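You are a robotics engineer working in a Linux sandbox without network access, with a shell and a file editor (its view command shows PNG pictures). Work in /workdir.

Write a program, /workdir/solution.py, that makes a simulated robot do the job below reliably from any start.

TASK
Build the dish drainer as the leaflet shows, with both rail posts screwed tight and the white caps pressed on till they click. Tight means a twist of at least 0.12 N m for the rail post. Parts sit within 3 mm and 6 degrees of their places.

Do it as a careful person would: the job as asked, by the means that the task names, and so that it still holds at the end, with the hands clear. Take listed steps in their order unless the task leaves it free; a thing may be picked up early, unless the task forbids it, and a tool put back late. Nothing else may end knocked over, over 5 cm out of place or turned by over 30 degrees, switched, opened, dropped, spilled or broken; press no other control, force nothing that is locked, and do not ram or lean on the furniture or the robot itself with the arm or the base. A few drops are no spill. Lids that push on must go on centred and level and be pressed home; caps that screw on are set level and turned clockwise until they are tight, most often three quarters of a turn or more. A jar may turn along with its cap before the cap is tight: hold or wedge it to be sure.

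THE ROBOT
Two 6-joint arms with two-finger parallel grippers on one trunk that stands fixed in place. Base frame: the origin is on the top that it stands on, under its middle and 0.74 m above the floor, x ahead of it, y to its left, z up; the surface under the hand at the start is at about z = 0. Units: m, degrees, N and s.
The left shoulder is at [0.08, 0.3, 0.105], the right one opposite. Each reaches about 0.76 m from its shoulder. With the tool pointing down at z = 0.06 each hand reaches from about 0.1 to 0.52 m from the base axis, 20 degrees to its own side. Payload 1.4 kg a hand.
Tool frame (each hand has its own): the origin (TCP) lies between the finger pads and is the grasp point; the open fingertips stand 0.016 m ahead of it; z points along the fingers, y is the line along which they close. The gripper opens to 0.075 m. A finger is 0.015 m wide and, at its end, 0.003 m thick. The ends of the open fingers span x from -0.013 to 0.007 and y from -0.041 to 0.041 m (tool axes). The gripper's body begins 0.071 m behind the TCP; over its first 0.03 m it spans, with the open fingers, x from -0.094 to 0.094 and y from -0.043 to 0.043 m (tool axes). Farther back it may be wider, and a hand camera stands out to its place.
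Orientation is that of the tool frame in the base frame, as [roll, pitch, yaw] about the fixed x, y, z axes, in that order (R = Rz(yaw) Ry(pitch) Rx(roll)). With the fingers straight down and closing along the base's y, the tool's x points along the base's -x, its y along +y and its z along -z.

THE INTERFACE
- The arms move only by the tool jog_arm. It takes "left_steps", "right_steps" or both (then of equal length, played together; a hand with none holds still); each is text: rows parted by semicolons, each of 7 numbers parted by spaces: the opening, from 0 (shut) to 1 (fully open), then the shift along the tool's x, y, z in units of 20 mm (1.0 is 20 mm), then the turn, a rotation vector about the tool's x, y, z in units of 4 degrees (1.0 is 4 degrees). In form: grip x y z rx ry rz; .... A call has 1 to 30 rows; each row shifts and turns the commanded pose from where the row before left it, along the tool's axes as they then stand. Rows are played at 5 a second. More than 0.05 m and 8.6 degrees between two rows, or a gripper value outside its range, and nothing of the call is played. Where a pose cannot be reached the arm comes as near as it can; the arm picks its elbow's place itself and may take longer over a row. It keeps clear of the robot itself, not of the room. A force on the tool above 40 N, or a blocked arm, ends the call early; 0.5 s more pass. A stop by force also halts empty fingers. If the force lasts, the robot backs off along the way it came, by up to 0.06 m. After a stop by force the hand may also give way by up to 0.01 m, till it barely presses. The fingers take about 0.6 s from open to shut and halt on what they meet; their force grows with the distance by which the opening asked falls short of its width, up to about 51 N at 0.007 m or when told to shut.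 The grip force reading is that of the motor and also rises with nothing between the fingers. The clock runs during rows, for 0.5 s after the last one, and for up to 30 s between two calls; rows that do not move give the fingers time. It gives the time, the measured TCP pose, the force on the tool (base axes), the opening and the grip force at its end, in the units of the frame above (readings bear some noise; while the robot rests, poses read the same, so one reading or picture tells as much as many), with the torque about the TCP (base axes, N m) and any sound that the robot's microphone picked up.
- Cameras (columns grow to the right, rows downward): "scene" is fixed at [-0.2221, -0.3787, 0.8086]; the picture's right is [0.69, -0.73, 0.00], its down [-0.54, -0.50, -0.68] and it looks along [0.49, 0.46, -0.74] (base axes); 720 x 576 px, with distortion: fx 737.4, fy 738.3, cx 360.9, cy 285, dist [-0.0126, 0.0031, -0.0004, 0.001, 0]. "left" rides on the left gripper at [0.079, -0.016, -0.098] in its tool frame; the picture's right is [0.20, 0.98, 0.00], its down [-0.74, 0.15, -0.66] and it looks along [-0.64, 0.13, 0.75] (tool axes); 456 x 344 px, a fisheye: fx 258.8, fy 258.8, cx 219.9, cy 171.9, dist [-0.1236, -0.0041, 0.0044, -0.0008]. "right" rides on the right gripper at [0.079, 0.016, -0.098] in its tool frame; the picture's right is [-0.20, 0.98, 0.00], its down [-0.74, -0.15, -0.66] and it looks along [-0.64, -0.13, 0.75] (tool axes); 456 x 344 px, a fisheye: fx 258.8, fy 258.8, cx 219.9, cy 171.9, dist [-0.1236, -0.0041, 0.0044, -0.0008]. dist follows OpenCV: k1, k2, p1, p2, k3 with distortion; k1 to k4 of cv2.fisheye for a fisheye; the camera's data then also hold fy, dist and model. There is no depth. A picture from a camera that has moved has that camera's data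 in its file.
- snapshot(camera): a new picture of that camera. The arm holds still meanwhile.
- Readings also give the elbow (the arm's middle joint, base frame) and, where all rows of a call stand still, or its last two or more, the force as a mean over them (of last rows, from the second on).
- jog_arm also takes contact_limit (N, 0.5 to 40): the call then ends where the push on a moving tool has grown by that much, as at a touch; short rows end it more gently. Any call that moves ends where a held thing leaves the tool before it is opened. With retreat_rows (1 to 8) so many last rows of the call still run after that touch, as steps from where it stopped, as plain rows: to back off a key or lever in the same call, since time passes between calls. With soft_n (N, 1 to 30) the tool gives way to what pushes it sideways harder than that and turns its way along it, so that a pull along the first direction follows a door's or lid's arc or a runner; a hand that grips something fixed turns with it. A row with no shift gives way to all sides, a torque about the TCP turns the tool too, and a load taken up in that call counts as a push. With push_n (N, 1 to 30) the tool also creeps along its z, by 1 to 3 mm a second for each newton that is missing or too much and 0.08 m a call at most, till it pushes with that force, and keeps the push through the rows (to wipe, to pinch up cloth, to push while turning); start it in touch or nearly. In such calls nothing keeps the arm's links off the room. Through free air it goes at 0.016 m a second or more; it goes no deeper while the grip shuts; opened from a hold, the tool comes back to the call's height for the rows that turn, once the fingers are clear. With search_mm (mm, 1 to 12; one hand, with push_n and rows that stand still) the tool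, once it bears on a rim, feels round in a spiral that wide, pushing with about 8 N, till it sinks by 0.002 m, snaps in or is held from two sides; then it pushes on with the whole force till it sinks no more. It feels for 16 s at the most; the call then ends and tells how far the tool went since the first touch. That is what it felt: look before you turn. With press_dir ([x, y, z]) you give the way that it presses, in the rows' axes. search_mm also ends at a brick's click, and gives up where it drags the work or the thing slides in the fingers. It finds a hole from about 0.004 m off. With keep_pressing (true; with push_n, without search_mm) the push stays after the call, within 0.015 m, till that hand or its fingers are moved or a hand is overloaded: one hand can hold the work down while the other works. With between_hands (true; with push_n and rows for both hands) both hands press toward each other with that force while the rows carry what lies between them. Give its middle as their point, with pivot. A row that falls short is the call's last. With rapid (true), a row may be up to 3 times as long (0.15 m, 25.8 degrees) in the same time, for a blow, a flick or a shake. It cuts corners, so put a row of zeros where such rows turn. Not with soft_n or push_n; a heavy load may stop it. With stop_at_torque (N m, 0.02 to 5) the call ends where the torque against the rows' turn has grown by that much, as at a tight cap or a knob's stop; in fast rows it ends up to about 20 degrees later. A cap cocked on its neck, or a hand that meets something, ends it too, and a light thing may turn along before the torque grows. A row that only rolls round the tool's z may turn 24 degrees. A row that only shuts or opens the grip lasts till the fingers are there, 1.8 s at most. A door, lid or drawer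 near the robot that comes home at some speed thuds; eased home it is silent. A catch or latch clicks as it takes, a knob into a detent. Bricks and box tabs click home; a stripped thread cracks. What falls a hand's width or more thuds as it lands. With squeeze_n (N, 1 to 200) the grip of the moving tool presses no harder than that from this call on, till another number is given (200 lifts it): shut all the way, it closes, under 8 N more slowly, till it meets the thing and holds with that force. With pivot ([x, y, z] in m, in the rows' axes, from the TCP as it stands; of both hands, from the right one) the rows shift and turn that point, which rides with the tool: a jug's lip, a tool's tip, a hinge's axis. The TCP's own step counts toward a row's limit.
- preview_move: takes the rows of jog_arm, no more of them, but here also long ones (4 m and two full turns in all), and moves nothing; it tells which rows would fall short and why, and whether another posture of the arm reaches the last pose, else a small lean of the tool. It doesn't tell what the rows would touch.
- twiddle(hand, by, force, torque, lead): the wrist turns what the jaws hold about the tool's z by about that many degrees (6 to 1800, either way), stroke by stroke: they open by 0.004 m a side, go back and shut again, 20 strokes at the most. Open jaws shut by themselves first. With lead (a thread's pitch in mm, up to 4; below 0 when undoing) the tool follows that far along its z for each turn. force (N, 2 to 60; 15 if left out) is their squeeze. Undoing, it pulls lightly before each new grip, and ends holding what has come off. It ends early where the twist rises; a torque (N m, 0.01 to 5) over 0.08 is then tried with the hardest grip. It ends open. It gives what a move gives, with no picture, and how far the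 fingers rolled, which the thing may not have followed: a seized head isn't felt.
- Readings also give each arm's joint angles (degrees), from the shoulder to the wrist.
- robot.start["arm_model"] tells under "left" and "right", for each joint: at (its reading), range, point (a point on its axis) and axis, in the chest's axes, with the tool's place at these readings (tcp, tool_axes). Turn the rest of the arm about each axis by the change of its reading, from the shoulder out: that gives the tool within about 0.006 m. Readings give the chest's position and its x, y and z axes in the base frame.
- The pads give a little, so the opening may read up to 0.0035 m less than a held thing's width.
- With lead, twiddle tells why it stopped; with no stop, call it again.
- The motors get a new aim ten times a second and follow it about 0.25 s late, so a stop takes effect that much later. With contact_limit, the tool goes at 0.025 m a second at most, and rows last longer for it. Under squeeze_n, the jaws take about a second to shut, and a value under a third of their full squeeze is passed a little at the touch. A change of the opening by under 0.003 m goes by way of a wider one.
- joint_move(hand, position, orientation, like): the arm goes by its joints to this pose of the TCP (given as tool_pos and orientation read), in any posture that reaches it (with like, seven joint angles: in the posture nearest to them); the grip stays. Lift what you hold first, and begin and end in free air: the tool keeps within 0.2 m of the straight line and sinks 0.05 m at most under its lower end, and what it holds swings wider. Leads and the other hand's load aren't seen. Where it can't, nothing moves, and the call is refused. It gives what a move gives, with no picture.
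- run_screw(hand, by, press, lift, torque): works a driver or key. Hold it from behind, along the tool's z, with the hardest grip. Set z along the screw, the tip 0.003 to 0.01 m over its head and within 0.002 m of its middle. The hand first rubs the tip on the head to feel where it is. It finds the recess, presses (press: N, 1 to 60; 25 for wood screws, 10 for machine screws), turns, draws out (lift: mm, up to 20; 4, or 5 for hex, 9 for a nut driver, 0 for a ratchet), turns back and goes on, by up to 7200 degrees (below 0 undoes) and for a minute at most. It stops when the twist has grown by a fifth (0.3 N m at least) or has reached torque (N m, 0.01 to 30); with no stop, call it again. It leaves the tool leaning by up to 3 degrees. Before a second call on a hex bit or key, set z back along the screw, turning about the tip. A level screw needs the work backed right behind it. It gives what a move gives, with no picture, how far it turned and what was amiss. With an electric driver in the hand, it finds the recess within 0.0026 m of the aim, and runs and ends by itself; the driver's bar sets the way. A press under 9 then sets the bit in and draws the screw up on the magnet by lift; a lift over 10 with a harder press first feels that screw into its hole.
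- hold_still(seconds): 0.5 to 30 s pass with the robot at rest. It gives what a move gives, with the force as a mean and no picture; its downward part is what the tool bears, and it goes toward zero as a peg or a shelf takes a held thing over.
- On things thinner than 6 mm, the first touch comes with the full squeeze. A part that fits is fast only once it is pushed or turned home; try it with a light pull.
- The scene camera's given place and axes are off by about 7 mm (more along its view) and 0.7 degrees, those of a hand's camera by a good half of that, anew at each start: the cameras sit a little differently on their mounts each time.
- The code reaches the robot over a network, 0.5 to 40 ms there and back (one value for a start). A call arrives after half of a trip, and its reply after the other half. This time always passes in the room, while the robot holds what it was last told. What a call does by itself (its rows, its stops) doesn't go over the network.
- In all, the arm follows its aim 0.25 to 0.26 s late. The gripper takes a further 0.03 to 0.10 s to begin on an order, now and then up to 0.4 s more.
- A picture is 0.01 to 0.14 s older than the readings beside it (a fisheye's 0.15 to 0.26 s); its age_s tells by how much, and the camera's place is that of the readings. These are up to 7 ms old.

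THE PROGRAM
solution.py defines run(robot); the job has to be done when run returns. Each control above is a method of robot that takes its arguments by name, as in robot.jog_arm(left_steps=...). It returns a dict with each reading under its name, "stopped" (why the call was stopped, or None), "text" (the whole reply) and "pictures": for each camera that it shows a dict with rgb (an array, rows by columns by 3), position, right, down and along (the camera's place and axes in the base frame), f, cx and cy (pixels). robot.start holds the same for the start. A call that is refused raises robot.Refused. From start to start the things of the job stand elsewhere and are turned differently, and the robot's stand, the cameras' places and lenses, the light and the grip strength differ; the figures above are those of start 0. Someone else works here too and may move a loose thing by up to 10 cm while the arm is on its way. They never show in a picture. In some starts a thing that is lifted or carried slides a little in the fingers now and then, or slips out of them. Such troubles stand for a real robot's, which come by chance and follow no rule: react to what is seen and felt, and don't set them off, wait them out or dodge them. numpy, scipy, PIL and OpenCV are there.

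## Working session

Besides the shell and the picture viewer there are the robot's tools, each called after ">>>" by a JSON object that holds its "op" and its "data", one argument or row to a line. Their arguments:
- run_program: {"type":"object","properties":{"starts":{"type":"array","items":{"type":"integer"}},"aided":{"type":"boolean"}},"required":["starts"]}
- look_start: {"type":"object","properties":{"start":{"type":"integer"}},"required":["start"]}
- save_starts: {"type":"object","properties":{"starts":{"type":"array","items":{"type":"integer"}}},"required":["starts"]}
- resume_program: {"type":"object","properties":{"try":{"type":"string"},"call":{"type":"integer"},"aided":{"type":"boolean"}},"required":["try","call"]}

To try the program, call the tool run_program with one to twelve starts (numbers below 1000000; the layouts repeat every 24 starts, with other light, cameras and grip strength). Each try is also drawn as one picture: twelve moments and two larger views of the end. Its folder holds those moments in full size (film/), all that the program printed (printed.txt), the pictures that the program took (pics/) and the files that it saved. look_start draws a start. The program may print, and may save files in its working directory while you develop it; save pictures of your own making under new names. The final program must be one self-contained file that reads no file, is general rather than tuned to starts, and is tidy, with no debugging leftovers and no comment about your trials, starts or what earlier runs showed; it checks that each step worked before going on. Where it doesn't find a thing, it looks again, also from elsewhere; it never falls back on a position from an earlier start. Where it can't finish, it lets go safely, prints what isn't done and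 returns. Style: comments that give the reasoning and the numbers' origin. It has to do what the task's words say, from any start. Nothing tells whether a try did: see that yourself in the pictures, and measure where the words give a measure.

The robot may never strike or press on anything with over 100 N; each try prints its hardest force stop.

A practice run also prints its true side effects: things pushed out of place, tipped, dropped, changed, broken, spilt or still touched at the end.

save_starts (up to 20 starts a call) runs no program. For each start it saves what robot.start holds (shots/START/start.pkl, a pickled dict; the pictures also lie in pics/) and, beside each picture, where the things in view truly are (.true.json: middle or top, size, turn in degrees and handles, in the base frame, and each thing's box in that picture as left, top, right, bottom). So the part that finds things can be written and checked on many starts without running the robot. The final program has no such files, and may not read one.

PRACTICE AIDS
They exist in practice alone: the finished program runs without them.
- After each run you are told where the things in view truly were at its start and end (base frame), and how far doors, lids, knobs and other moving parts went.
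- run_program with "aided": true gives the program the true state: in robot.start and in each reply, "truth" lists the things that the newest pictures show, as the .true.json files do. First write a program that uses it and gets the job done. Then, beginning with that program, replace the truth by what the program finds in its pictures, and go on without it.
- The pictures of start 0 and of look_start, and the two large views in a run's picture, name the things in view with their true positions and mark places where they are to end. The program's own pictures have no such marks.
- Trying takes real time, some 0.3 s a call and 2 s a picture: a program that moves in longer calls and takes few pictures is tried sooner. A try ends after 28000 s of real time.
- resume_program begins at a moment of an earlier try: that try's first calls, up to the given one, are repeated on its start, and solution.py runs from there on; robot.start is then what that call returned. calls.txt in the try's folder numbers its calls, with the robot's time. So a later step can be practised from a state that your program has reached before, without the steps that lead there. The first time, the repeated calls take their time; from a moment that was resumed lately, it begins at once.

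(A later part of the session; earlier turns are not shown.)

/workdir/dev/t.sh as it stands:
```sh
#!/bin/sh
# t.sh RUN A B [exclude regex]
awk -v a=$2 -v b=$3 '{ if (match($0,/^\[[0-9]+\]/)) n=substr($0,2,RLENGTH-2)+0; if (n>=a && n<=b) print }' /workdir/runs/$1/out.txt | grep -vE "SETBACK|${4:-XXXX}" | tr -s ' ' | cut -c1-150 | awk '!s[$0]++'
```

```bash
cd /workdir; cat src/80_plan* src/60_world*
```

```text
# ---------------------------------------------------------------- choosing grasps

PAD = np.array([-1, 0, 8]) * MM                                 # the middle of the pads' ends, in tool axes
FINGERTIPS = np.array([(7, 0, 16), (-5, 0, 16), (-56, 0, -43)]) * MM
PLAY = 19 * MM          # how much wider than a part the jaws open; the cup leaves no more
NARROW_PLAY = 10 * MM   # the same where there is no room for that
HOVER = 14 * MM         # how high the fingers, or a part's lower end, wait while the camera looks
# Where a part may be gripped (x and z in mm).
GRIPS = {POST: [(0, z) for z in (97, 82, 67, 52)], CUP: [(0, z) for z in (86, 74, 50, 26)], CAP: [(0, 10)],
         PLATE_PEG: [(0, z) for z in (80, 66, 52)], GLASS_PEG: [(0, z) for z in (119, 102, 85, 68)],
         RAIL: [(x, 10) for x in range(-100, 101, 25)]}
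# The lean with which a part is offered to its hole, and the axis of that lean.
LEANS = {POST: (1, 12 * DEG), PLATE_PEG: (1, 12 * DEG), GLASS_PEG: (1, 12 * DEG), CAP: (1, 12 * DEG),
         CUP: (1, 6 * DEG), RAIL: (0, 10 * DEG)}
STROKE_STEP = 7.5 * DEG
OPEN_SPOT = np.array([0.16, 0.03])      # between the robot and the base, where both hands have room
SHOVE_OPENING = 8 * MM
GOOD, RELAY_COST = 5.0, 1.0     # a cost that needs no bettering, and the cost of setting a part down on the way


def grasps(kind):
    """Tool poses in the part's frame, and their costs.

    A hand that points down presses best. The pads let a part turn at about 0.25 N m, so a short lever is safest.
    """
    pitches = np.arange(-134, 140, 8) if kind in (CUP, CAP) else np.arange(-86, 95, 8)
    rank, pitch = grid(np.arange(len(GRIPS[kind])), pitches * DEG).T
    x, z = np.array(GRIPS[kind])[rank.astype(int)].T * MM
    lever = np.abs(x) + z - z.min()
    return tool_pose(np.stack([x, 0 * x, z], -1), 0, pitch) @ pose(-PAD), 25 * lever + 2 * (pitch - 15 * DEG) ** 2


def twins(kind, place):
    """All the poses in which a part looks the same."""
    turns = spin(2, np.arange(0, 360, 12 if kind.round else 180) * DEG)
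    if kind in (PLATE_PEG, GLASS_PEG) and place[2, 2] < 0.8:
        turns = np.r_[turns, shift(z=kind.high) @ spin(1, np.pi) @ turns]
    return place @ turns


def clear_above(part, tools):
    """How far these tool poses have to rise for the fingers to hover over a part, and not to put a low one in the shade."""
    return max(part.skin[:, 2].max() + HOVER, 55 * MM * (part.kind is CAP)) - apply(tools, FINGERTIPS)[..., 2].min(-1)


def leaning(kind, share):
    """A lean about the middle of the part's lower end."""
    axis, angle = LEANS[kind]
    return shift(z=kind.low) @ spin(axis, share * angle) @ shift(z=-kind.low)


def drag_of(kind, leant):
    """The level direction in which a leaning part is dragged: toward its lean, or against it if it has the hole."""
    return unit(leant[..., :3, 2] * [1, 1, 0]) * (-1 if kind in (CAP, RAIL) else 1)


# One pick and place: the part's pose to grasp it by, the tool's pose in that frame, and the jaws' opening.
Carry = namedtuple("Carry", "part arm place hold opening site")


class Planner:
    """Finds an arm and a grasp that suit both where a part is and where it goes."""

    def __init__(self, world):
        self.world, self.shunned = world, []

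    def shun(self, arm, q):
        """Makes a stance that has failed, and those like it, dearer."""
        self.shunned.append((arm, q))

    def strain(self, arm, tools, opening, ignore=(), margin=MM):
        """A cost for each tool pose that grows as room and joint travel run out; infinite where they have."""
        q = arm.joints_for(tools)
        # A nearly straight elbow needs many degrees for each further millimetre of reach.
        room = np.minimum(arm.room(q), 0.4 * (q[:, 2] - arm.limits[2, 0] - 8 * DEG))
        cost = np.full(len(tools), np.inf)
        able = room > 2.5 * DEG
        if able.any():
            gaps = self.world.gaps(arm, q[able], opening, ignore)
            gaps[:, :-2 * len(FINGER_BALLS)] -= 6 * MM     # only the fingers' place is known to a millimetre or two
            least = gaps.min(1)
            cost[able] = (np.where(least > margin, 10 * np.exp(-least / (3 * MM)), np.inf) + 0.03 * np.exp(-gaps / 0.01).sum(1)
                          + 4 * np.exp(-room[able] / (4 * DEG)) + 0.8 * q[able, 4] ** 2 + 0.1 * q[able, 5] ** 2
                          + sum(3 * np.exp(-(sweep(q[able], bad) / 0.04) ** 2) for who, bad in self.shunned if who is arm))
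        return cost

    def worst(self, cost, arm, tools, *terms):
        """Each cost raised to the strain of a further tool pose; those that are out of the question are skipped."""
        cost, live = cost.copy(), np.isfinite(cost)
        if live.any():
            cost[live] = np.maximum(cost[live], self.strain(arm, tools[live], *terms))
        return cost

    def stances(self, arm, part, site, holds, play=PLAY):
        """For each grasp the best way to take the part (site is the part) or to set it down at a site.

        Gives the costs, the part's poses, and the sides (1 or -1) toward which it has room to lean.
        """
        kind, places = part.kind, twins(part.kind, site.pose)
        # In a tight spot the hand may come at a slant; the jaws then roll a low part square to themselves.
        margin, slant = (-BRUSH, 0.45) if play < PLAY else (MM, 0.2)
        if play < PLAY and kind in (RAIL, CAP):
            rolls = pose(kind.middle) @ spin(0, np.array([0, -16, 16]) * DEG) @ pose(-kind.middle)
            places = (places[:, None] @ rolls).reshape(-1, 4, 4)
        hold, turn = grid(np.arange(len(holds)), np.arange(len(places))).T
        tools, width = places[turn] @ holds[hold], kind.width
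        low = np.maximum(site.skin[:, 2].min() + 8 * MM - apply(tools, FINGERTIPS)[..., 2].min(1), 0)
        cost = np.where((np.abs(tools[:, 2, 1]) < slant) & (tools[:, 2, 2] < 0) & (low < 16 * MM)
                        & (arm.room(arm.solve(tools)) > -5 * DEG), 0, np.inf)
        ignore, side = [] if site is part else [part], np.ones(len(tools))

        def strain(poses, opening, ignore):
            return self.worst(cost, arm, poses, opening, ignore, margin)

        top = clear_above(site, tools)
        for rise in (top, low, (low + top) / 2):
            cost = strain(shift(z=rise) @ tools, width + play, ignore)
        cost = strain(shift(z=low) @ tools, width, [part])
        if site is not part and site.final and kind is POST:
            cost = strain(shift(z=5 * MM) @ places[turn] @ spin(2, -FIRST_TURN) @ holds[hold], width + play, ignore)
        if site is not part and site.depth:
            others, both = [t for t in self.world.around(arm, ignore) if t.kind is not BASE and t is not site.parent], []
            for way in (1, -1):
                leant = shift(z=site.depth + HOVER / 2) @ places @ leaning(kind, way)
                free = self.world.distances(apply(leant, kind.skin()), others, FAR).min(1) > 3 * MM
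                # A part follows the soft wrist well when it is drawn toward it, and badly when it is pushed ahead of it.
                wrist = unit((leant[turn] @ holds[hold] @ inverse(arm.reach) - leant[turn])[:, :3, 3])
                pushed = 5 * np.maximum(-(wrist * drag_of(kind, leant[turn])).sum(1), 0)
                both.append(np.where(free[turn], strain(leant[turn] @ holds[hold], width, ignore) + pushed, np.inf))
            cost, side = np.min(both, 0), 1 - 2 * np.argmin(both, 0)
        # The camera should see the part from just above the place, and its lower end when it is in the hand.
        spot = apply(site.pose, kind.middle)
        rays = (shift(z=top) @ tools @ arm.mount)[:, :3, 3] - spot
        cost = cost + 1.5 * (self.world.depths(spot, unit(rays), self.world.around(arm, [part]), 4 * MM) < norm(rays))
        cost = cost + 15 * tools[:, 2, 1] ** 2
        if site is not part and site.depth:
            ends = unit(apply(inverse(holds @ arm.mount), kind.low * EZ))
            cost = cost + 4 * ramp(np.arccos(ends[hold, 2]), 28 * DEG, 40 * DEG)
            # The aim for a push swings the camera back by up to 4 cm, which the robot refuses near the arm's column.
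            camera = (tools @ arm.mount)[:, :3, 3] - arm.foot
            cost = cost + 6 * ramp(norm(camera[:, :2]), 0.16, 0.125) * (camera[:, 2] < 0.18)
        best = cost.reshape(len(holds), -1).argmin(1) + np.arange(len(holds)) * len(places)
        return cost[best], places[turn[best]], side[best]

    def swing(self, post):
        """The arm and the tool poses, in the post's frame, of the longest clockwise stroke that has room."""
        holds, best = grasps(POST)[0], (0, None, None)
        holds = holds[:len(holds) // len(GRIPS[POST])]
        turns = spin(2, -np.arange(0, 2 * np.pi, STROKE_STEP))
        for arm in self.world.arms:
            for hold in holds:
                tools = post.pose @ turns @ hold
                strain = np.max([self.strain(arm, shift(z=rise) @ tools, POST.width + PLAY, [post])
                                 for rise in (0, clear_above(post, tools))], 0)
                for first in np.flatnonzero(strain < 4):
                    stroke = np.roll(np.arange(len(turns)), -first)[:25]
                    stroke = stroke[np.cumprod(strain[stroke] < 4) > 0]
                    # The more the hand points down, the more it turns by its wrist alone, and the less it shoves.
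                    worth = len(stroke) * (1 - 0.5 * abs(hold[0, 2])) - strain[stroke].mean()
                    if worth > best[0] and len(stroke) > 4:
                        best = worth, arm, turns[stroke] @ hold
        if not best[1]:
            raise Setback("there is no room to turn the post")
        return best[1:]

    def relays(self, part):
        """Places where a part can be left to be taken anew: free holes that it stands in, or free spots of the table."""
        world, kind = self.world, part.kind
        places = [Site(kind, base.pose @ pose(HOLES[k]), base, -POST.low)
                  for base in world.of(BASE) for k in (*FRONT_ROW, *BACK_ROW) if kind is POST]
        places.sort(key=lambda site: norm(site.middle[:2]))
        places += [site for holder in world.of(*SLOTS) for site in sites(holder) if site.kind is kind]
        spots = world.random.uniform([0.12, -0.22, -np.pi], [0.32, 0.28, np.pi], (300, 3))
        # A cup or a cap that has fallen over is righted by quarter turns, and may first have to be laid another way round.
        rests = [rest for rest in kind.rests() if -0.5 < rest[2, 2] - part.pose[2, 2] < 1.5 or kind in RODS]
        places += [Site(kind, flat_pose(*spot) @ rests[k % len(rests)]) for k, spot in enumerate(spots)]

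        def free(site):
            others = [thing for thing in world.things if thing not in (part, world.table, site.parent)]
            return world.distances(site.skin, others, FAR).min() > 15 * MM and norm(site.middle - part.middle) > 0.01

        return islice(filter(free, places), 60)

    def choose(self, parts, goal):
        """The cheapest carry that brings one of the parts to the goal, or to a place from which it can get there; or None."""
        kind, arms, offers, starts = goal.kind, self.world.arms, [], {}
        holds, liking = grasps(kind)
        held = parts[0].parent in arms
        if held:
            holds, liking = np.r_[[inverse(parts[0].local)], holds], np.r_[0, liking]
        ends = {arm: liking + self.stances(arm, parts[0], goal, holds)[0] for arm in arms}

        def offer(start, site, onward):
            (part, arm, play), (costs, places) = start, starts[start]
            k = (costs + onward).argmin()
            offers.append(((costs + onward)[k], Carry(part, arm, places[k], holds[k], kind.width + play, site)))

        def best():
            return min(offers, key=lambda each: each[0])

        for play, part in product((PLAY, NARROW_PLAY), parts):
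            for arm in arms:
                if held:
                    costs, places = np.where((np.arange(len(holds)) == 0) & (arm.held is part), 0, np.inf), [None] * len(holds)
                else:
                    costs, places, _ = self.stances(arm, part, part, holds, play)
                starts[part, arm, play] = costs + 1.5 * (play < PLAY), places
                offer((part, arm, play), goal, ends[arm])
            if best()[0] < GOOD:
                break
        part = min(starts, key=lambda start: (starts[start][0] + liking).min())[0]
        able = [start for start in starts if start[0] is part and np.isfinite(starts[start][0]).any()]
        if best()[0] > GOOD and able:
            for count, site in enumerate(self.relays(part)):
                there = {arm: self.stances(arm, part, site, holds)[0] for arm in arms}
                rest = RELAY_COST * (1 if site.depth else 3) + min((there[arm] + ends[arm]).min() for arm in arms)
                for start in able:
                    offer(start, site, (liking if site.depth else np.minimum(liking, 3)) + there[start[1]] + rest)
                if best()[0] < GOOD + RELAY_COST + 0.5 * count:
                    break
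        self.cost = best()[0]  # trace
        if np.isinf(best()[0]): trace('no plan', [round(float(s[0].min()), 1) for s in starts.values()], [round(float(e.min()), 1) for e in ends.values()])  # trace
        return best()[1] if np.isfinite(best()[0]) else None

    def allowed(self, arm, tools, opening):
        """Whether the robot itself allows these tool poses; if not, the last one is shunned."""
        self.world.park(self.world.other(arm))
        path = arm.joints_for(tools)
        if arm.room(path).min() > 0 and arm.allows(path, opening + 4 * MM):
            return True
        trace('  refused', arm.side, path[-1] / DEG)
        self.shun(arm, path[-1])
        return False

    def plan(self, parts, goal):
        """The cheapest carry whose grasp the robot allows, or None."""
        for _ in range(20):
            carry = self.choose(parts, goal)
            if not carry or carry.arm.held:
                return carry
            tool = carry.place @ carry.hold
            if self.allowed(carry.arm, shift(z=np.arange(clear_above(carry.part, tool) + 0.014, 0, -0.015)) @ tool, carry.opening):
                return carry
        return None

    def shove(self, part):
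        """The arm and the tool poses that push a part toward the open with the fingertips, or topple a rail that is on edge."""
        world, skin, others, offers = self.world, part.skin, [t for t in self.world.things if t is not part], []
        on_edge = part.kind is RAIL and abs(part.pose[2, 1]) > 0.7
        room = np.minimum(world.distances(skin, others, FAR), 4 * MM) - 2 * MM
        # The fingers push flat on or with both their edges, since a corner would slip round the part.
        quarter, pitch, slant = grid(range(0, 360, 90), range(-60, 41, 10), range(-50, 51, 10)).T * DEG
        hands = tool_pose(np.zeros(3), quarter, pitch) @ spin(0, slant) @ pose(-FINGERTIPS[:2].mean(0))
        hands = shift(z=6 * MM * np.abs(hands[:, 2, :2]).sum(1)) @ hands
        spots = (apply(part.pose, RAIL.middle + np.outer([0, -0.05, 0.05, -0.1, 0.1], EX)) + 6 * MM * EZ if on_edge
                 else [part.middle - 0.2 * np.ptp(skin[:, 2]) * EZ])
        for spot, turn, length in product(spots, spin(2, np.arange(0, 360, 12) * DEG), (0.022, 0.05)):
            way = turn[:3, 0]
            ends = np.r_[spot[:2], 0.055] + np.outer([0, length], way)
            gain, = np.diff(2 * world.distances(ends, others, 0.055) - norm(ends[:, :2] - OPEN_SPOT))
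            swept = world.distances(skin + np.outer([0.3, 0.6, 1], length * way)[:, None], others, FAR)
            if (abs(way @ part.pose[:3, 2]) > 0.95 if on_edge else gain > 0.1 * length) and (swept > room).all():
                behind = (world.distances(spot - np.outer(np.arange(0, 0.14, MM), way), [part], FAR) < 16 * MM).sum() * MM
                starts = pose(spot - behind * way) @ turn @ hands
                paths = np.array([shift(z=share * clear_above(part, starts)) @ starts for share in (1, 0.5, 0)]
                                 + [pose(share * (length + 8 * MM) * way) @ starts for share in (0.5, 1)])
                for arm in world.arms:
                    cost = np.zeros(len(hands))
                    for stage in (2, 4, 0, 1, 3):
                        cost = self.worst(cost, arm, paths[stage], SHOVE_OPENING, [part] * (stage > 2), 0)
                    offers += [(cost[k] - 80 * gain, arm, paths[:, k]) for k in np.flatnonzero(np.isfinite(cost))]
        for cost, arm, path in sorted(offers, key=lambda offer: offer[0])[:40]:
            if self.allowed(arm, path, SHOVE_OPENING):
                trace('shove', part.kind.name, len(offers), arm.side, cost, path[2][:3, 3] * 1000, path[4][:3, 3] * 1000, path[2][2, :3])
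                return arm, path
        raise Setback(f"the {part.kind.name} is out of reach")


# ---------------------------------------------------------------- the room, and ways through it

# Friction and lag leave a travelling hand up to about a centimetre off its path.
CLEARANCE = 18 * MM
FAR = 40 * MM
BRUSH = 3 * MM      # by how much a finger may brush a neighbour aside in a tight spot
# About how far the hand's outer parts go when a joint turns by a radian.
JOINT_SWEEP = np.array([0.35, 0.35, 0.3, 0.22, 0.18, 0.1])


def sweep(a, b):
    return norm((a - b) * JOINT_SWEEP)


def wall(y):
    return obstacle(shift(y=y + 0.5), 0, 2000, 3000, 1000)


class World:
    """All that is known to be in the room, and how to move the arms among it."""

    def __init__(self, robot):
        self.arms = [Arm(robot, side) for side in ("left", "right")]
        self.random, self.latest = np.random.default_rng(0), (None, None)
        self.table = obstacle(pose(), -100, 0, 3000, 3000)
        # The robot's own fixed parts: a mast that leans back between the arms, and each arm's foot and plate.
        mast = shift(z=0.1) @ spin(1, -27 * DEG)
        self.things = [self.table, obstacle(pose(), 0, 120, 110), obstacle(mast, 0, 700, 96)]
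        for arm in self.arms:
            self.things += [obstacle(pose(arm.foot), 0, 130, 100), obstacle(pose(arm.foot), 0, 6, 74, 204)]
        # By its own readings, the robot also refuses to enter at least these spaces (mapped with preview_move).
        self.barred = self.things[1:3] + [obstacle(pose(arm.foot), *sizes) for arm in self.arms
                                          for sizes in ((0, 66, 78, 218), (50, 135, 122))]
        # Space that the arms keep out of until they have looked: all that is lower than the tallest part,
        # the far side where the leaflet stands, and all to the left of where the left arm starts.
        self.unseen = [obstacle(pose(), 0, 165, 3000, 3000),
                       obstacle(shift(x=0.39) @ spin(1, LEAFLET_LEAN) @ shift(x=0.2), 0, 300, 400, 3000), wall(0.39)]

    def of(self, *kinds):
        return [thing for thing in self.things if thing.kind in kinds]

    def add(self, thing):
        self.things.append(thing)
        return thing

    @contextmanager
    def without(self, *things):
        """Takes things out of the room for a while, so that they hide nothing."""
        everything, self.things = self.things, [thing for thing in self.things if thing not in things]
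        yield
        self.things = everything

    def other(self, arm):
        return self.arms[1 - self.arms.index(arm)]

    def distances(self, points, things, within):
        """The distance from each point to the nearest of these things, or about `within` if that is less."""
        flat = points.reshape(-1, 3)
        x, y, z = np.ascontiguousarray(flat.T)
        least, most, nearest = flat.min(0), flat.max(0), np.full(len(flat), within)
        for thing in things:
            T = thing.pose
            for solid in thing.kind.solids:
                middle, half = apply(T, solid.middle), np.abs(T[:3, :3]) @ solid.half + within
                if (middle - half < most).all() and (middle + half > least).all():
                    near = np.flatnonzero((np.abs(z - middle[2]) < half[2]) & (np.abs(y - middle[1]) < half[1]))
                    near = near[np.abs(x[near] - middle[0]) < half[0]]
                    nearest[near] = np.minimum(nearest[near], solid.distance((flat[near] - T[:3, 3]) @ T[:3, :3]))
        return nearest.reshape(points.shape[:-1])

    def around(self, arm, ignore=()):
        """What an arm must keep off. One arm works at a time, and the other is parked meanwhile."""
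        things = [thing for thing in self.things if thing is not arm.held and thing not in ignore]
        return things + self.unseen + limbs(self.other(arm))

    def gaps(self, arm, q, opening, ignore=()):
        """The free space round each of the arm's balls, for each row of joint angles."""
        centres, radii = arm.balls(q, opening)
        gaps = self.distances(centres, self.around(arm, ignore), LINK_RADIUS + FAR)
        shoulder, *_, tool = arm.frames(q)
        hand = apply(tool @ inverse(arm.true_pose(q)), centres[:, LINK_BALLS:])
        upper = apply(inverse(shoulder), hand)
        upper[..., 2] -= np.clip(upper[..., 2], 0, arm.lengths[0])
        upper = norm(upper) - LINK_RADIUS
        upper[:, 1:1 + len(HAND_BALLS)] -= 12 * MM
        gaps[:, LINK_BALLS:] = np.min([gaps[:, LINK_BALLS:], upper, self.distances(hand, self.barred, LINK_RADIUS + FAR)], 0)
        return np.minimum(gaps - radii, FAR)

    def clearance(self, arm, q):
        """The least free space round the arm and what it holds."""
        gaps = self.gaps(arm, q, max(arm.width, arm.opening)).min(1)
        if arm.held:
            skin = apply(arm.true_pose(q) @ arm.held.local, arm.held.kind.skin())
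            gaps = np.minimum(gaps, self.distances(skin, self.around(arm), FAR).min(1))
        return gaps

    def depths(self, eye, rays, things, swell=0.0):
        """How far each ray runs till it meets one of these things."""
        depths = np.full(rays.shape[:-1], np.inf)
        for thing in things:
            T = thing.pose
            for solid in thing.kind.solids:
                depths = np.minimum(depths, solid.entry((eye - T[:3, 3]) @ T[:3, :3], rays @ T[:3, :3], swell))
        return depths

    def settled(self, kind, rest, place):
        """The pose in which a part rests on what is under this place: flat, or across the edge of something low."""
        middle = apply(place, kind.middle)
        place = flat_pose(*middle[:2], yaw_of(place @ inverse(rest))) @ rest
        middle, skin = apply(place, kind.middle), apply(place, kind.skin(5 * MM))
        skin, heights = skin[skin[:, 2] < 1.5 * MM], np.arange(0, 0.05, MM)
        inside = self.distances(skin * [1, 1, 0] + np.outer(heights - MM / 2, EZ)[:, None], self.things, MM) < 0
        ground = np.zeros(len(skin))
        for height, solid in zip(heights, inside):
            ground[solid & (height - ground < kind.width)] = height     # it lies under what leaves room for it
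        along, slopes = place[:3, 2 if kind.round else 0], np.linspace(-0.5, 0.5, 101)
        rises = (ground - np.outer(slopes, (skin - middle)[:, :2] @ along[:2])).max(1)
        best = (rises + 3 * MM * np.abs(slopes)).argmin()
        return pose(middle) @ nudge(np.r_[rises[best] * EZ, slopes[best] * np.cross(along, EZ)]) @ pose(-middle) @ place

    def shaft(self, arm, q):
        """The way straight up from these joints to where there is room, and the clearance along it."""
        rises = np.arange(0, 0.15, 0.005)
        path = arm.joints_for(shift(z=rises[1:]) @ arm.true_pose(q))
        path = np.r_[[q], path[np.cumprod(arm.room(path) > 2 * DEG) > 0]]
        gaps = np.maximum(self.clearance(arm, path), 0)
        free = np.cumprod(gaps > np.minimum(np.maximum.accumulate(gaps), 5 * MM) - 2 * MM)
        count = 1 + np.where(free, np.minimum(gaps, CLEARANCE) - 0.02 * rises[:len(gaps)], -1).argmax()
        return path[:count], gaps[:count]

    def crawl(self, arm, q, count):
        """A way out of a tight place: of many small steps, always the one that leads to most room and toward parking."""
        path, step = [q], np.zeros(6)
        while len(path) < count and sweep(path[-1], PARKED) > 0.02:
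            steps = unit(2 * step + self.random.normal(size=(80, 6)))
            q = np.clip(path[-1] + 8 * MM * steps / JOINT_SWEEP, *(arm.limits + [2 * DEG, -2 * DEG]).T)
            best = (self.clearance(arm, q) - 0.2 * sweep(q, PARKED)).argmax()
            path, step = path + [q[best]], steps[best]
        return np.array(path), self.clearance(arm, np.array(path))

    def connect(self, arm, ends, count, wanted):
        """A way between two stances that keeps the wanted clearance, and the clearance along it; or None.

        The shortest way over so many random stopovers, most of them higher up, is checked leg by leg;
        a blocked leg is struck out and the search repeated.
        """
        tight = self.clearance(arm, ends)

        def surplus(q, wanted):
            # The ends may be in tight places; from there the demand grows gradually.
            gaps = self.clearance(arm, q)
            return gaps, gaps - np.minimum((tight - 2 * MM + 0.15 * sweep(q[:, None], ends)).min(1), wanted)

        share, size = np.clip(self.random.uniform(-0.4, 1.4, (count, 1)), 0, 1), self.random.uniform(0.15, 1.2, (count, 1))
        stray = size * DEG * self.random.normal([0, -22, 0, 0, 0, 0], [6, 9, 14, 14, 10, 10], (count, 6))
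        nodes = np.clip(ends[0] + share * (ends[1] - ends[0]) + stray, *(arm.limits + [4 * DEG, -4 * DEG]).T)
        nodes = np.r_[ends, nodes[surplus(nodes, wanted + 5 * MM)[1] > 0] if count else nodes]
        lengths, legs = sweep(nodes[:, None], nodes) + 0.04, {}
        for _ in range(1 + count):
            before, chain = dijkstra(lengths, indices=1, return_predecessors=True)[1], [0]
            while before[chain[-1]] >= 0:
                chain.append(before[chain[-1]])
            if len(chain) == 1:
                break
            for i, j in zip(chain, chain[1:]):
                if (i, j) not in legs:
                    q = np.linspace(nodes[i], nodes[j], int(sweep(nodes[i], nodes[j]) / 0.012) + 3)
                    gaps, spare = surplus(q, wanted)
                    if spare.min() < 0:
                        lengths[i, j] = lengths[j, i] = 0
                        break
                    legs[i, j] = q, gaps
            else:
                return join(*[legs[leg] for leg in zip(chain, chain[1:])])
        return None

    def route(self, arm, goal):
        """A free way to the goal, and the clearance along it: a plain one, or one that crawls out of both ends."""
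        if np.isnan(goal).any() or self.clearance(arm, goal[None]) < -BRUSH - MM:
            raise Setback(f"there is no room for the {arm.side} hand")
        for count in (0, 60):
            way = self.connect(arm, np.array([arm.q, goal]), count, CLEARANCE)
            if way:
                return way
        for count, wanted in ((8, CLEARANCE), (20, CLEARANCE), (45, CLEARANCE / 2), (100, CLEARANCE / 3)):
            out, back = self.crawl(arm, arm.q, count), self.crawl(arm, goal, count)
            way = self.connect(arm, np.array([out[0][-1], back[0][-1]]), 60, wanted)
            if way and all(gaps.min() > min(gaps[0] - 2 * MM, wanted) for _, gaps in (out, back)):
                return join(out, way, (back[0][::-1], back[1][::-1]))
        raise Setback(f"there is no free way for the {arm.side} hand")

    @staticmethod
    def paced(arm, q, gaps):
        """Cuts a way into rows that stay under jog_arm's limits, and are shorter where there is little room."""
        T = arm.frames(q)[-1]
        steps = inverse(T[:-1]) @ T[1:]
        rows = np.max([norm(steps[:, :3, 3]) / 0.036, norm(turn_of(steps)) / (7 * DEG),
                       np.abs(np.diff(q, axis=0)).max(1) / (9 * DEG)], 0)
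        clock = np.r_[0, np.cumsum(rows / np.clip(0.12 + 1.3 * gaps[1:] / FAR, 0.12, 1))]
        # Half and quarter rows at the ends keep the hand from swinging past its goal.
        times = np.cumsum(np.r_[0.5, np.ones(int(clock[-1])), 0.5, 0.25, 0.1])
        times *= clock[-1] / times[-1]
        return np.stack([np.interp(times, clock, angles) for angles in q.T], -1)

    def rise(self, arm):
        path, gaps = self.shaft(arm, arm.q)
        if len(path) > 1:
            arm.move(self.paced(arm, path, gaps))

    def park(self, arm):
        if sweep(arm.q, PARKED) > 0.02:
            self.rise(arm)
            arm.move(self.paced(arm, *self.route(arm, PARKED)))

    def go(self, arm, goal, opening=None):
        """Brings an arm up, across, and down to rest at the goal; the other one first withdraws."""
        self.latest = arm, goal
        self.rise(arm)
        self.park(self.other(arm))
        arm.anchor()
        arm.opening = arm.opening if arm.held else opening
        path, gaps = self.shaft(arm, goal)
        arm.move(self.paced(arm, *join(self.route(arm, path[-1]), (path[::-1], gaps[::-1]))), still=2)
```

```bash
cd /workdir && cat dev/bel.py dev/fc.py dev/rep.py dev/logwrap.py; cat /tmp/rep031.log | tail -5
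```

```text
# exec after off.py: job at the believed state after a call
_C={}
def beliefs(run):
    if run not in _C: _C.clear();log=load_log(rundir(run));_C[run]=log,pickle.load(open(f'/tmp/rep/{run}.pkl','rb')),Job(Logged(None,log[:1]))
    return _C[run]
def at(run,i):
    log,B,job=beliefs(run);b=B[i];w=job.world
    for a,x,g in zip(w.arms,b['arms'],b['grey']): a.__dict__.update(x);a.held=None;a.anchored=True;job.eyes.grey[a]=g
    def K(k):
        if isinstance(k,str): return globals()[k]
        ss=[Solid(0,1,1) for _ in k];[s.__dict__.update(x) for s,x in zip(ss,k)];return Kind('obstacle',None,*ss)
    w.things=[Thing(K(t[0]),t[1]) for t in b['things']];w.table=w.things[0];w.unseen=[wall(b['unseen'][0])] if len(b['unseen'])==1 else World(job.robot).unseen
    for th,t in zip(w.things,b['things']):
        th.fitted=t[2];p=t[3]
        if isinstance(p,str): p=w.arms[p=='right'];p.held=th
        elif p is not None: p=w.things[p]
        th.put(t[1],p)
    job.survey.base=w.of(BASE)[0];job.eyes.calibration=c=Calibration(w.arms,job.survey.base.pose);job.planner.shunned=[]
    k=max(j for j in B if j<=i and B[j]['cal']);c.state,c.doubt=[x.copy() for x in B[k]['cal']];job.site=b['site']
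    return job
def view_at(run,i,state=None):
    job=at(run,i if state is None else state);log=beliefs(run)[0];n,kw,r=log[i];arm=job.world.arms[kw['camera']=='right']
    arm.q,arm.width=[beliefs(run)[1][i]['arms'][arm.side=='right'][k] for k in('q','width')]
    v=arm.view(unpack(r)['pictures'][arm.side],arm.width);v.limbs=limbs(job.world.other(arm))+limbs(arm,arm.q)[:2];v.call=i;return job,v
def overlay(run,i,sc=3,box=None,gamma=.8):
    job,v=view_at(run,i);w=job.world;base=job.survey.base
    sets=[np.concatenate([v.project(apply(base.pose,hole_outline(h,INSERT_RADIUS if k>12 else HOLE_RADIUS,16)[0])) for k,h in enumerate(HOLES)]+[v.project(apply(base.pose,top_outline(BOARD,.01)[0]))])]
    o=[v.project(t.kind.outline(t.pose,v.eye)[0]) for t in w.things if t.kind in GRIPS or t.kind in SLOTS]
    return show(v,sets+[np.concatenate(o)],sc,box,gamma,text=f'{run[4:]} {i}')
def true_of(run,i,name,near):
    ts=[t for t in beliefs(run)[0][i][2].get('truth',[]) if name in t['name']]
    return min(ts,key=lambda t:norm(np.array(t['centre'])-near)) if ts else None
# exec: case(run,state,a,b) -> job at believed state, views of calls a..b; crops(V,point)
exec(open('/workdir/dev/off.py').read());exec(open('/workdir/dev/bel.py').read());exec(open('/workdir/dev/rv.py').read())
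def case(run,state,a,b):
    job=at(run,state);V=log_views(job,beliefs(run)[0],a,b);job.eyes.views=V;return job,V
def crops(V,p,things=(),n=8,half=105,sc=1.5,cols=4):
    p=np.array(p,float);ims=[]
    for v in sorted([v for v in V if v.shows(v.project(p[None]))[0]],key=lambda v:norm(v.eye-p))[:n]:
        px=v.project(p[None])[0];ims.append(show(v,[v.project(t.kind.outline(t.pose,v.eye)[0]) for t in things],sc=sc,box=np.r_[px-half,px+half],text=v.call,gamma=.8))
    mont(ims,cols)
def truths(run,a,b,name):
    out={}
    for n,kw,r in beliefs(run)[0][a:b+1]:
        for t in (r.get('truth',[]) if isinstance(r,dict) else []):
            if name in t['name'] and t.get('tilt',0)>20: out[tuple(np.round(np.array(t['centre'])*1000))]=(t['name'],t['yaw'],t['tilt'])
    return out
import re
KINDS={k.name:k for k in GRIPS}
def drops(run):
    out=[]
    for l in open(rundir(run)+'/out.txt'):
        m=re.match(r'\[(\d+)\] DROPPED ([a-z ]+) \[(.*)\]',l)
        if m: out.append([KINDS[m[2]],int(m[1]),None,np.array(m[3].split(),float)*MM])
        m=re.match(r'\[(\d+)\] TOURED',l)
        if m: out[-1][2]=int(m[1])
    return out
def true_drop(run,kind,a,b):
    log=beliefs(run)[0];job=at(run,b);best=None
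    for n,kw,r in log[b:]:
        for t in (r.get('truth',[]) if isinstance(r,dict) else []):
            if kind.name in t['name'] and all(norm(p.middle-t['centre'])>.02 for p in job.world.of(kind)): return t
RUNS=sorted([os.path.basename(d) for d in glob.glob('/workdir/runs/029_*')],key=lambda r:int(r[9:]))
# python3 dev/rep.py RUN... : replays with the run's own solution.py; dumps the believed world before every call to /tmp/rep/RUN.pkl  (entry i = belief after digesting call i)
import sys,os,io,contextlib
os.makedirs('/tmp/rep',exist_ok=True)
for run_ in sys.argv[1:]:
    run_=os.path.basename(run_.rstrip('/'))
    g={'__name__':'x'};exec(open(f'/workdir/runs/{run_}/solution.py').read(),g);np=g['np']
    log=g['load_log']('/workdir/runs/'+run_);B={};L=g['Logged'];add=L.add;cur={};F=g['Fitter'];pl=F.place
    names={id(v):k for k,v in g.items() if isinstance(v,g['Kind'])}
    def place(s,arm,site,*a): cur['site']=site;return pl(s,arm,site,*a)
    F.place=place
    def add2(s,e):
        j=g['G'].get('j')
        if j and j.survey.base:
            w=j.world
            B[len(s.log)-1]=dict(things=[(names.get(id(t.kind)) or [x.__dict__ for x in t.kind.solids],t.pose,t.fitted,w.things.index(t.parent) if t.parent in w.things else getattr(t.parent,'side',None)) for t in w.things],unseen=[t.pose[1,3]-0.5 for t in w.unseen],
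                arms=[dict(q=a.q,error=a.error.copy(),mount=a.mount,width=a.width,opening=a.opening,aim=a.aim,strain=a.strain) for a in w.arms],site=cur['site'].pose if cur else None,grey=[j.eyes.grey.get(a) for a in w.arms],cal=(j.eyes.calibration.state.copy(),j.eyes.calibration.doubt.astype('f8')) if log[len(s.log)-1][0]=='snapshot' else None)
        add(s,e)
    L.add=add2
    with contextlib.redirect_stdout(io.StringIO()):
        try: g['main'](L(None,log))
        except g['End']: pass
        except AssertionError as e: print('diverged',e,file=sys.stderr)
    g['pickle'].dump(B,open(f'/tmp/rep/{run_}.pkl','wb'));print(run_,len(B),len(log))


import pickle, time, sys, os, glob, json, traceback
np.set_printoptions(precision=2, suppress=True, linewidth=200)
RESUME = None
ROBOT = []
def trace(*a): print('[%d]' % (len(ROBOT[-1].log) - 1) if ROBOT else '', *['%.2f' % x if isinstance(x, (float, np.floating)) else x for x in a])
def load_log(d):
    out = []
    with open(d + '/log.pkl', 'rb') as f:
        try:
            while True: out.append(pickle.load(f))
        except EOFError: pass
    if isinstance(out[0], list):
        out = out[0]; fs = sorted(glob.glob(d + '/pics/*.png'), key=lambda f: int(os.path.basename(f).split('_')[0]))
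        def P(f): return dict(json.load(open(f[:-4] + '.json')), rgb=np.fromfile(f, np.uint8))
        out[0][2]['pictures'] = {f.split('_')[-1][:-4]: P(f) for f in fs[:3]}; fs = fs[3:]
        for e in out:
            if e[0] == 'snapshot': e[2]['pictures'] = {e[1]['camera']: P(fs.pop(0))}
    return out
def pack(r): return dict(r, pictures={k: dict(p, rgb=cv2.imencode('.png', np.asarray(p['rgb'])[..., ::-1])[1]) for k, p in r.get('pictures', {}).items()})
def unpack(r): return dict(r, pictures={k: dict(p, rgb=cv2.imdecode(p['rgb'], 1)[..., ::-1].copy()) for k, p in r.get('pictures', {}).items()})
class End(BaseException): pass
class Logged:
    """Logs calls; first replays `past` (a loaded log)."""
    def __init__(s, robot, past=()):
        ROBOT.append(s); s.r = robot; s.past = past; s.log = []; s.f = open('log.pkl', 'wb') if robot else None
        s.Refused = robot.Refused if robot else type('Refused', (Exception,), {})
        s.start = unpack(past[0][2]) if past else robot.start
        s.add(past[0] if past else ('start', {}, pack(robot.start)))
    def add(s, e):
        s.log.append(e)
        if s.f: pickle.dump(e, s.f); s.f.flush()
    def __getattr__(s, name):
        if name.startswith('__'): raise AttributeError(name)
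        def call(**kw):
            if len(s.log) < len(s.past):
                e = s.past[len(s.log)]; assert e[0] == name, (len(s.log), e[0], name); s.add(e)
                if isinstance(e[2], str): raise s.Refused(e[2])
                if len(s.log) == len(s.past): print('--- live from here')
                return unpack(e[2])
            if not s.r: raise End()
            t = time.time()
            try: r = getattr(s.r, name)(**kw)
            except s.Refused as e:
                s.add((name, kw, str(e))); raise
            s.add((name, kw, dict(pack(r), real=time.time() - t)))
            return r
        return call
def run(robot):
    out = sys.stdout; sys.stderr = sys.stdout = open('out.txt', 'w', buffering=1); t = time.time()
    try: main(Logged(robot, load_log('/workdir/runs/' + RESUME[0])[:RESUME[1] + 1] if RESUME else ()))
    except Exception: traceback.print_exc(limit=-4, file=sys.stdout)
    finally: print('real', round(time.time() - t), 'cpu', round(time.process_time())); sys.stdout.close(); sys.stderr = sys.stdout = out


# ---- checkpoints: state_<call>.pkl
G = {}; FROM = None
def skip(job, goal): return False
def checkpoint(job):
    robot = ROBOT[-1] if ROBOT else None
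    if not robot or not robot.r: return
    w, e = job.world, job.eyes; names = {id(v): k for k, v in globals().items() if isinstance(v, Kind)}
    def T(t): return dict(kind=names.get(id(t.kind)) or [s.__dict__ for s in t.kind.solids], parent=w.things.index(t.parent) if t.parent in w.things else None, attrs={k: v for k, v in t.__dict__.items() if k not in ('kind', 'parent')})
    pickle.dump(dict(arms=[{k: v for k, v in a.__dict__.items() if k not in ('robot', 'held', 'reply')} for a in w.arms], things=[T(t) for t in w.things], unseen=[T(t) for t in w.unseen],
                     cal=(e.calibration.state, e.calibration.doubt), grey=[e.grey[a] for a in w.arms], rng=w.random.bit_generator.state), open('state_%d.pkl' % (len(robot.log) - 1), 'wb'))
def restore(job, run, call):
    d = pickle.load(open('/workdir/runs/%s/state_%d.pkl' % (run, call), 'rb')); w, e = job.world, job.eyes
    def T(t):
        if isinstance(t['kind'], str): kind = globals()[t['kind']]
        else:
            ss = [Solid(0, 1, 1) for _ in t['kind']]; [s.__dict__.update(x) for s, x in zip(ss, t['kind'])]; kind = Kind('obstacle', None, *ss)
        th = Thing(kind, pose()); th.__dict__.update(t['attrs']); return th
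    w.things = [T(t) for t in d['things']]; w.unseen = [T(t) for t in d['unseen']]; w.table = w.things[0]; w.random.bit_generator.state = d['rng']
    for th, t in zip(w.things, d['things']): th.parent = None if t['parent'] is None else w.things[t['parent']]
    for a, x, g in zip(w.arms, d['arms'], d['grey']): a.__dict__.update(x); e.grey[a] = g
    job.survey.base = w.of(BASE)[0]; e.calibration = Calibration(w.arms, pose()); e.calibration.state, e.calibration.doubt = d['cal']
def resumed(robot, run, call, offline=False):
    """A job restored at a checkpoint; offline, the rest of the log is replayed."""
    log = load_log('/workdir/runs/' + run); r = Logged(robot, log if offline else log[:call + 1])
    for x in log[1:call + 1]: r.add(x)
    job = G['j'] = Job(r); restore(job, run, call); return job
def main(robot):
    job = G['j'] = resumed(robot.r, *FROM) if FROM else Job(robot)
    missing = job.build(); job.persist(job.withdraw); trace('END missing', missing, job.world.arms[0].reply['clock'])
```

```bash
cd /workdir && cat src/50_parts* | head -150; ls /tmp/rep | grep 031; for s in 7; do dev/t.sh 031_start$s 204 222 | head -40; done
```

```text
# ---------------------------------------------------------------- things

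class Solid:
    """A box, or with no width a cylinder, round a thing's z axis; sizes in mm."""

    def __init__(self, low, high, length, width=None):
        self.round = width is None
        self.half = np.array([length, width or length, high - low]) * MM / 2
        self.middle = (low + high) * MM / 2 * EZ

    def distance(self, points):
        p = points - self.middle
        d = np.stack([norm(p[..., :2]), np.abs(p[..., 2])], -1) - self.half[1:] if self.round else np.abs(p) - self.half
        return norm(np.maximum(d, 0)) + np.minimum(d.max(-1), 0)

    def entry(self, eye, rays, swell):
        """How far each ray runs till it meets the solid, made larger all round by swell."""
        eye, half, rays = eye - self.middle, self.half + swell, rays + 1e-9
        a, b = (-half - eye) / rays, (half - eye) / rays
        near, far = np.minimum(a, b).max(-1), np.maximum(a, b).min(-1)
        if self.round:
            square, mixed = (rays[..., :2] ** 2).sum(-1), rays[..., :2] @ eye[:2]
            root = np.sqrt(np.maximum(mixed ** 2 - square * (eye[:2] @ eye[:2] - half[0] ** 2), 0))
            near, far = np.maximum(near, (-mixed - root) / square), np.minimum(far, (root - mixed) / square)
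        return np.where((near < far) & (near > 0), near, np.inf)

    def rim(self, spacing):
        if self.round:
            return circle(self.half[0], max(int(2 * np.pi * self.half[0] / spacing), 5))
        corners = np.array([(1, 1, 0), (-1, 1, 0), (-1, -1, 0), (1, -1, 0), (1, 1, 0)]) * self.half
        return np.concatenate([np.linspace(a, b, int(norm(b - a) / spacing) + 1, endpoint=False)
                               for a, b in zip(corners, corners[1:])])

    def skin(self, spacing):
        levels = np.linspace(-1, 1, int(2 * self.half[2] / spacing) + 2) * self.half[2]
        return np.concatenate([self.rim(spacing) + self.middle + z * EZ for z in levels])

    def outline(self, eye):
        """The silhouette as the eye sees it: points, tangents, and directions that lead off the solid."""
        eye, parts = eye - self.middle, []
        spacing = np.clip(self.half.max() / 8, 4 * MM, 12 * MM)
        if self.round:
            radius, tall = self.half[1], self.half[2] * EZ
            toward, half = np.arctan2(eye[1], eye[0]), np.arccos(min(radius / norm(eye[:2]), 1))
            for spoke in spin(2, toward + np.array([half, -half]))[:, :3, 0]:
                parts.append(line_outline(radius * spoke - tall, radius * spoke + tall, spoke, spacing))
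            for way in (-1, 1):
                face_shows = way * eye[2] > tall[2]
                arc = np.linspace(half, 2 * np.pi - half, 11) if face_shows else np.linspace(-half, half, 11)
                spokes = spin(2, toward + arc[1:-1])[:, :3, 0]
                parts.append((radius * spokes + way * tall, np.cross(EZ, spokes), spokes + way * EZ))
        else:
            faces = np.r_[np.eye(3), -np.eye(3)]
            beyond = faces @ eye - np.abs(faces) @ self.half
            facing = beyond >= min(beyond.max(), 0)
            for a in faces[facing]:
                for b in faces[~facing & (faces @ a == 0)]:
                    along = np.cross(a, b)
                    parts.append(line_outline((a + b - along) * self.half, (a + b + along) * self.half, a + b, spacing))
        return placed(pose(self.middle), join(*parts))


class Kind:
    """A shape, with its origin in the middle of the face that it rests on, and its colour.

    Things whose sides look as grey as the table have a ring (height, radius) on top that stands out.
    """

    def __init__(self, name, colour, *solids, ring=None, weight=0.0):
        self.name, self.colour, self.solids, self.ring, self.weight = name, colour, solids, ring, weight
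        self.round, self.half, self.middle = solids[0].round, solids[0].half, solids[0].middle
        self.width = 2 * self.half[1]
        self.low = min(s.middle[2] - s.half[2] for s in solids)
        self.high = max(s.middle[2] + s.half[2] for s in solids)

    def skin(self, spacing=13 * MM):
        return np.concatenate([s.skin(spacing) for s in self.solids])

    def rests(self):
        """The ways it can come to rest on something level, the steadiest first."""
        side = shift(z=self.half[1]) @ spin(0, np.pi / 2) @ pose(-self.middle)
        if self in RODS:
            return [side]
        return [pose(), side] + [shift(z=self.high) @ spin(0, np.pi)] * (self is CAP)

    def outline(self, T, eye, whole=True):
        eye = apply(inverse(T), eye)
        points, tangents, outward = join(*[s.outline(eye) for s in self.solids])
        # An edge counts only where the thing's other solids are neither in front of it nor behind it.
        bare = np.all([np.isinf(s.entry(eye, unit(points - eye), -0.5 * MM)) for s in self.solids], 0)
        bare &= whole | (points[:, 2] > -MM)        # the post's stud does not have its colour
        outline = points[bare], tangents[bare], outward[bare]
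        if self in (CAP, PLATE_PEG, GLASS_PEG) and whole and eye[2] > self.high:
            # The near rim of the top shows as clearly as the far one, and would be taken for it.
            crease = hole_outline(2 * self.middle, self.half[0], 20 if self is CAP else 16)
            outline = join(outline, [part[crease[2] @ eye < 0] for part in crease])
        if self is CAP and whole:
            # Between the fingers, only its near and far edges tell anything.
            outline = [part[np.abs(outline[0] @ unit(np.cross(eye, EZ))) < 7.5 * MM] for part in outline]
        elif self.ring and unit(eye - self.high * EZ)[2] > 0.15:
            z, radius = np.array(self.ring) * MM
            points, tangents, inward = hole_outline(z * EZ, radius, 32)
            sides = (outline[0][:, 2] < z - MM) & whole
            outline = join([part[sides] for part in outline], (points, tangents, inward if self is CUP else -inward))
        if self is RAIL and whole and eye[2] > self.high:
            outline = join(outline, *[hole_outline(np.array([x, 0, self.high]), 5.75 * MM, 12) for x in (-0.1, 0.1)])
        return placed(T, outline)


# Sizes measured in calibrated close-up pictures. A post is a body, a spigot on top and a stud below.
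BASE = Kind("base", "wood", Solid(0, 28, 320, 170))
POST = Kind("rail post", "wood", Solid(0, 115, 22), Solid(115, 135, 10), Solid(-13, 0, 8), weight=0.35)
RAIL = Kind("cloth rail", "dark wood", Solid(0, 16, 236, 24), weight=0.55)
CUP = Kind("cutlery cup", "steel", Solid(0, 100, 56), ring=(100, 25.5), weight=0.9)
PLATE_PEG = Kind("plate peg", "wood", Solid(0, 95, 12))
GLASS_PEG = Kind("glass peg", "dark wood", Solid(0, 135, 12))
CAP = Kind("cap", "white", Solid(0, 18, 21), Solid(21.5, 22, 12.5), ring=(17, 10.5))
RODS = POST, PLATE_PEG, GLASS_PEG
LONG_HOLDER = Kind("holder of the plate pegs", "green", Solid(0, 22, 220, 89))
SHORT_HOLDER = Kind("holder of the posts", "green", Solid(0, 22, 140, 89))
LEAFLET = Kind("leaflet", "white", Solid(0, 297, 2, 420))
LEAFLET_LEAN = 28 * DEG
PEG_DEPTH, CUP_DEPTH, CAP_DEPTH = 18 * MM, 18 * MM, 12 * MM
THREAD, FIRST_TURN = 5 * MM, 45 * DEG       # a post's stud drops in freely up to its last 5 mm
# What comes in each holder, and where its origin is.
SLOTS = {LONG_HOLDER: [(PLATE_PEG, (x, y, 6)) for x in (-90, -45, 0, 45, 90) for y in (-27, 27)],
         SHORT_HOLDER: [(GLASS_PEG, (x, 25, 6)) for x in (-50, 0, 50)] + [(POST, (x, -25, 22)) for x in (-35, 35)]}


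class Thing:
    """A thing in the room; it rides with its parent, which may be another thing or an arm."""

    def __init__(self, kind, place, parent=None):
        self.kind, self.fitted = kind, False
        self.put(place, parent)

    def put(self, place, parent=None):
        self.parent, self.local = parent, place if parent is None else inverse(parent.pose) @ place

    @property
    def pose(self):
        return self.local if self.parent is None else self.parent.pose @ self.local

    @property
    def middle(self):
        return apply(self.pose, self.kind.middle)

    @property
[204] DROPPED rail post [ 392.91 -139.57 174.96]
Setback: dropped.
The rail post has slipped out of the right hand.
[206] locate rail post [ 393.01 -139.77 174.86]
[221] fallen 0.81 0.68 0.01 0 [ 407.06 -110.93 29.95] [ 0.82 0.49 -0.31]
[221] fallen 0.35 0.32 0.01 0 [457.46 -79.04 23.66] [0.8 0.56 0.22]
[221] fallen 0.76 0.69 0.03 0 [ 407.04 -110.91 29.95] [ 0.82 0.49 -0.31]
[221] fallen 0.36 0.29 0.03 0 [ 373.05 -132. 33.01] [0.83 0.55 0. ]
[221] darker [-1.52 0.07]
[221] in hole rail post 0.13 [435.79 45.24 85.5 ]
[221] in hole rail post 0.00 [ 320.26 -188.44 79.48]
[221] in hole rail post 0.01 [ 381.14 -153.89 79.48]
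[221] no plan [inf, inf, inf, inf] [0.4, 0.9]
Setback: the rail post is out of reach.
[221] GAVE UP rail post
[222] END missing 422.90
real 508 cpu 23
```

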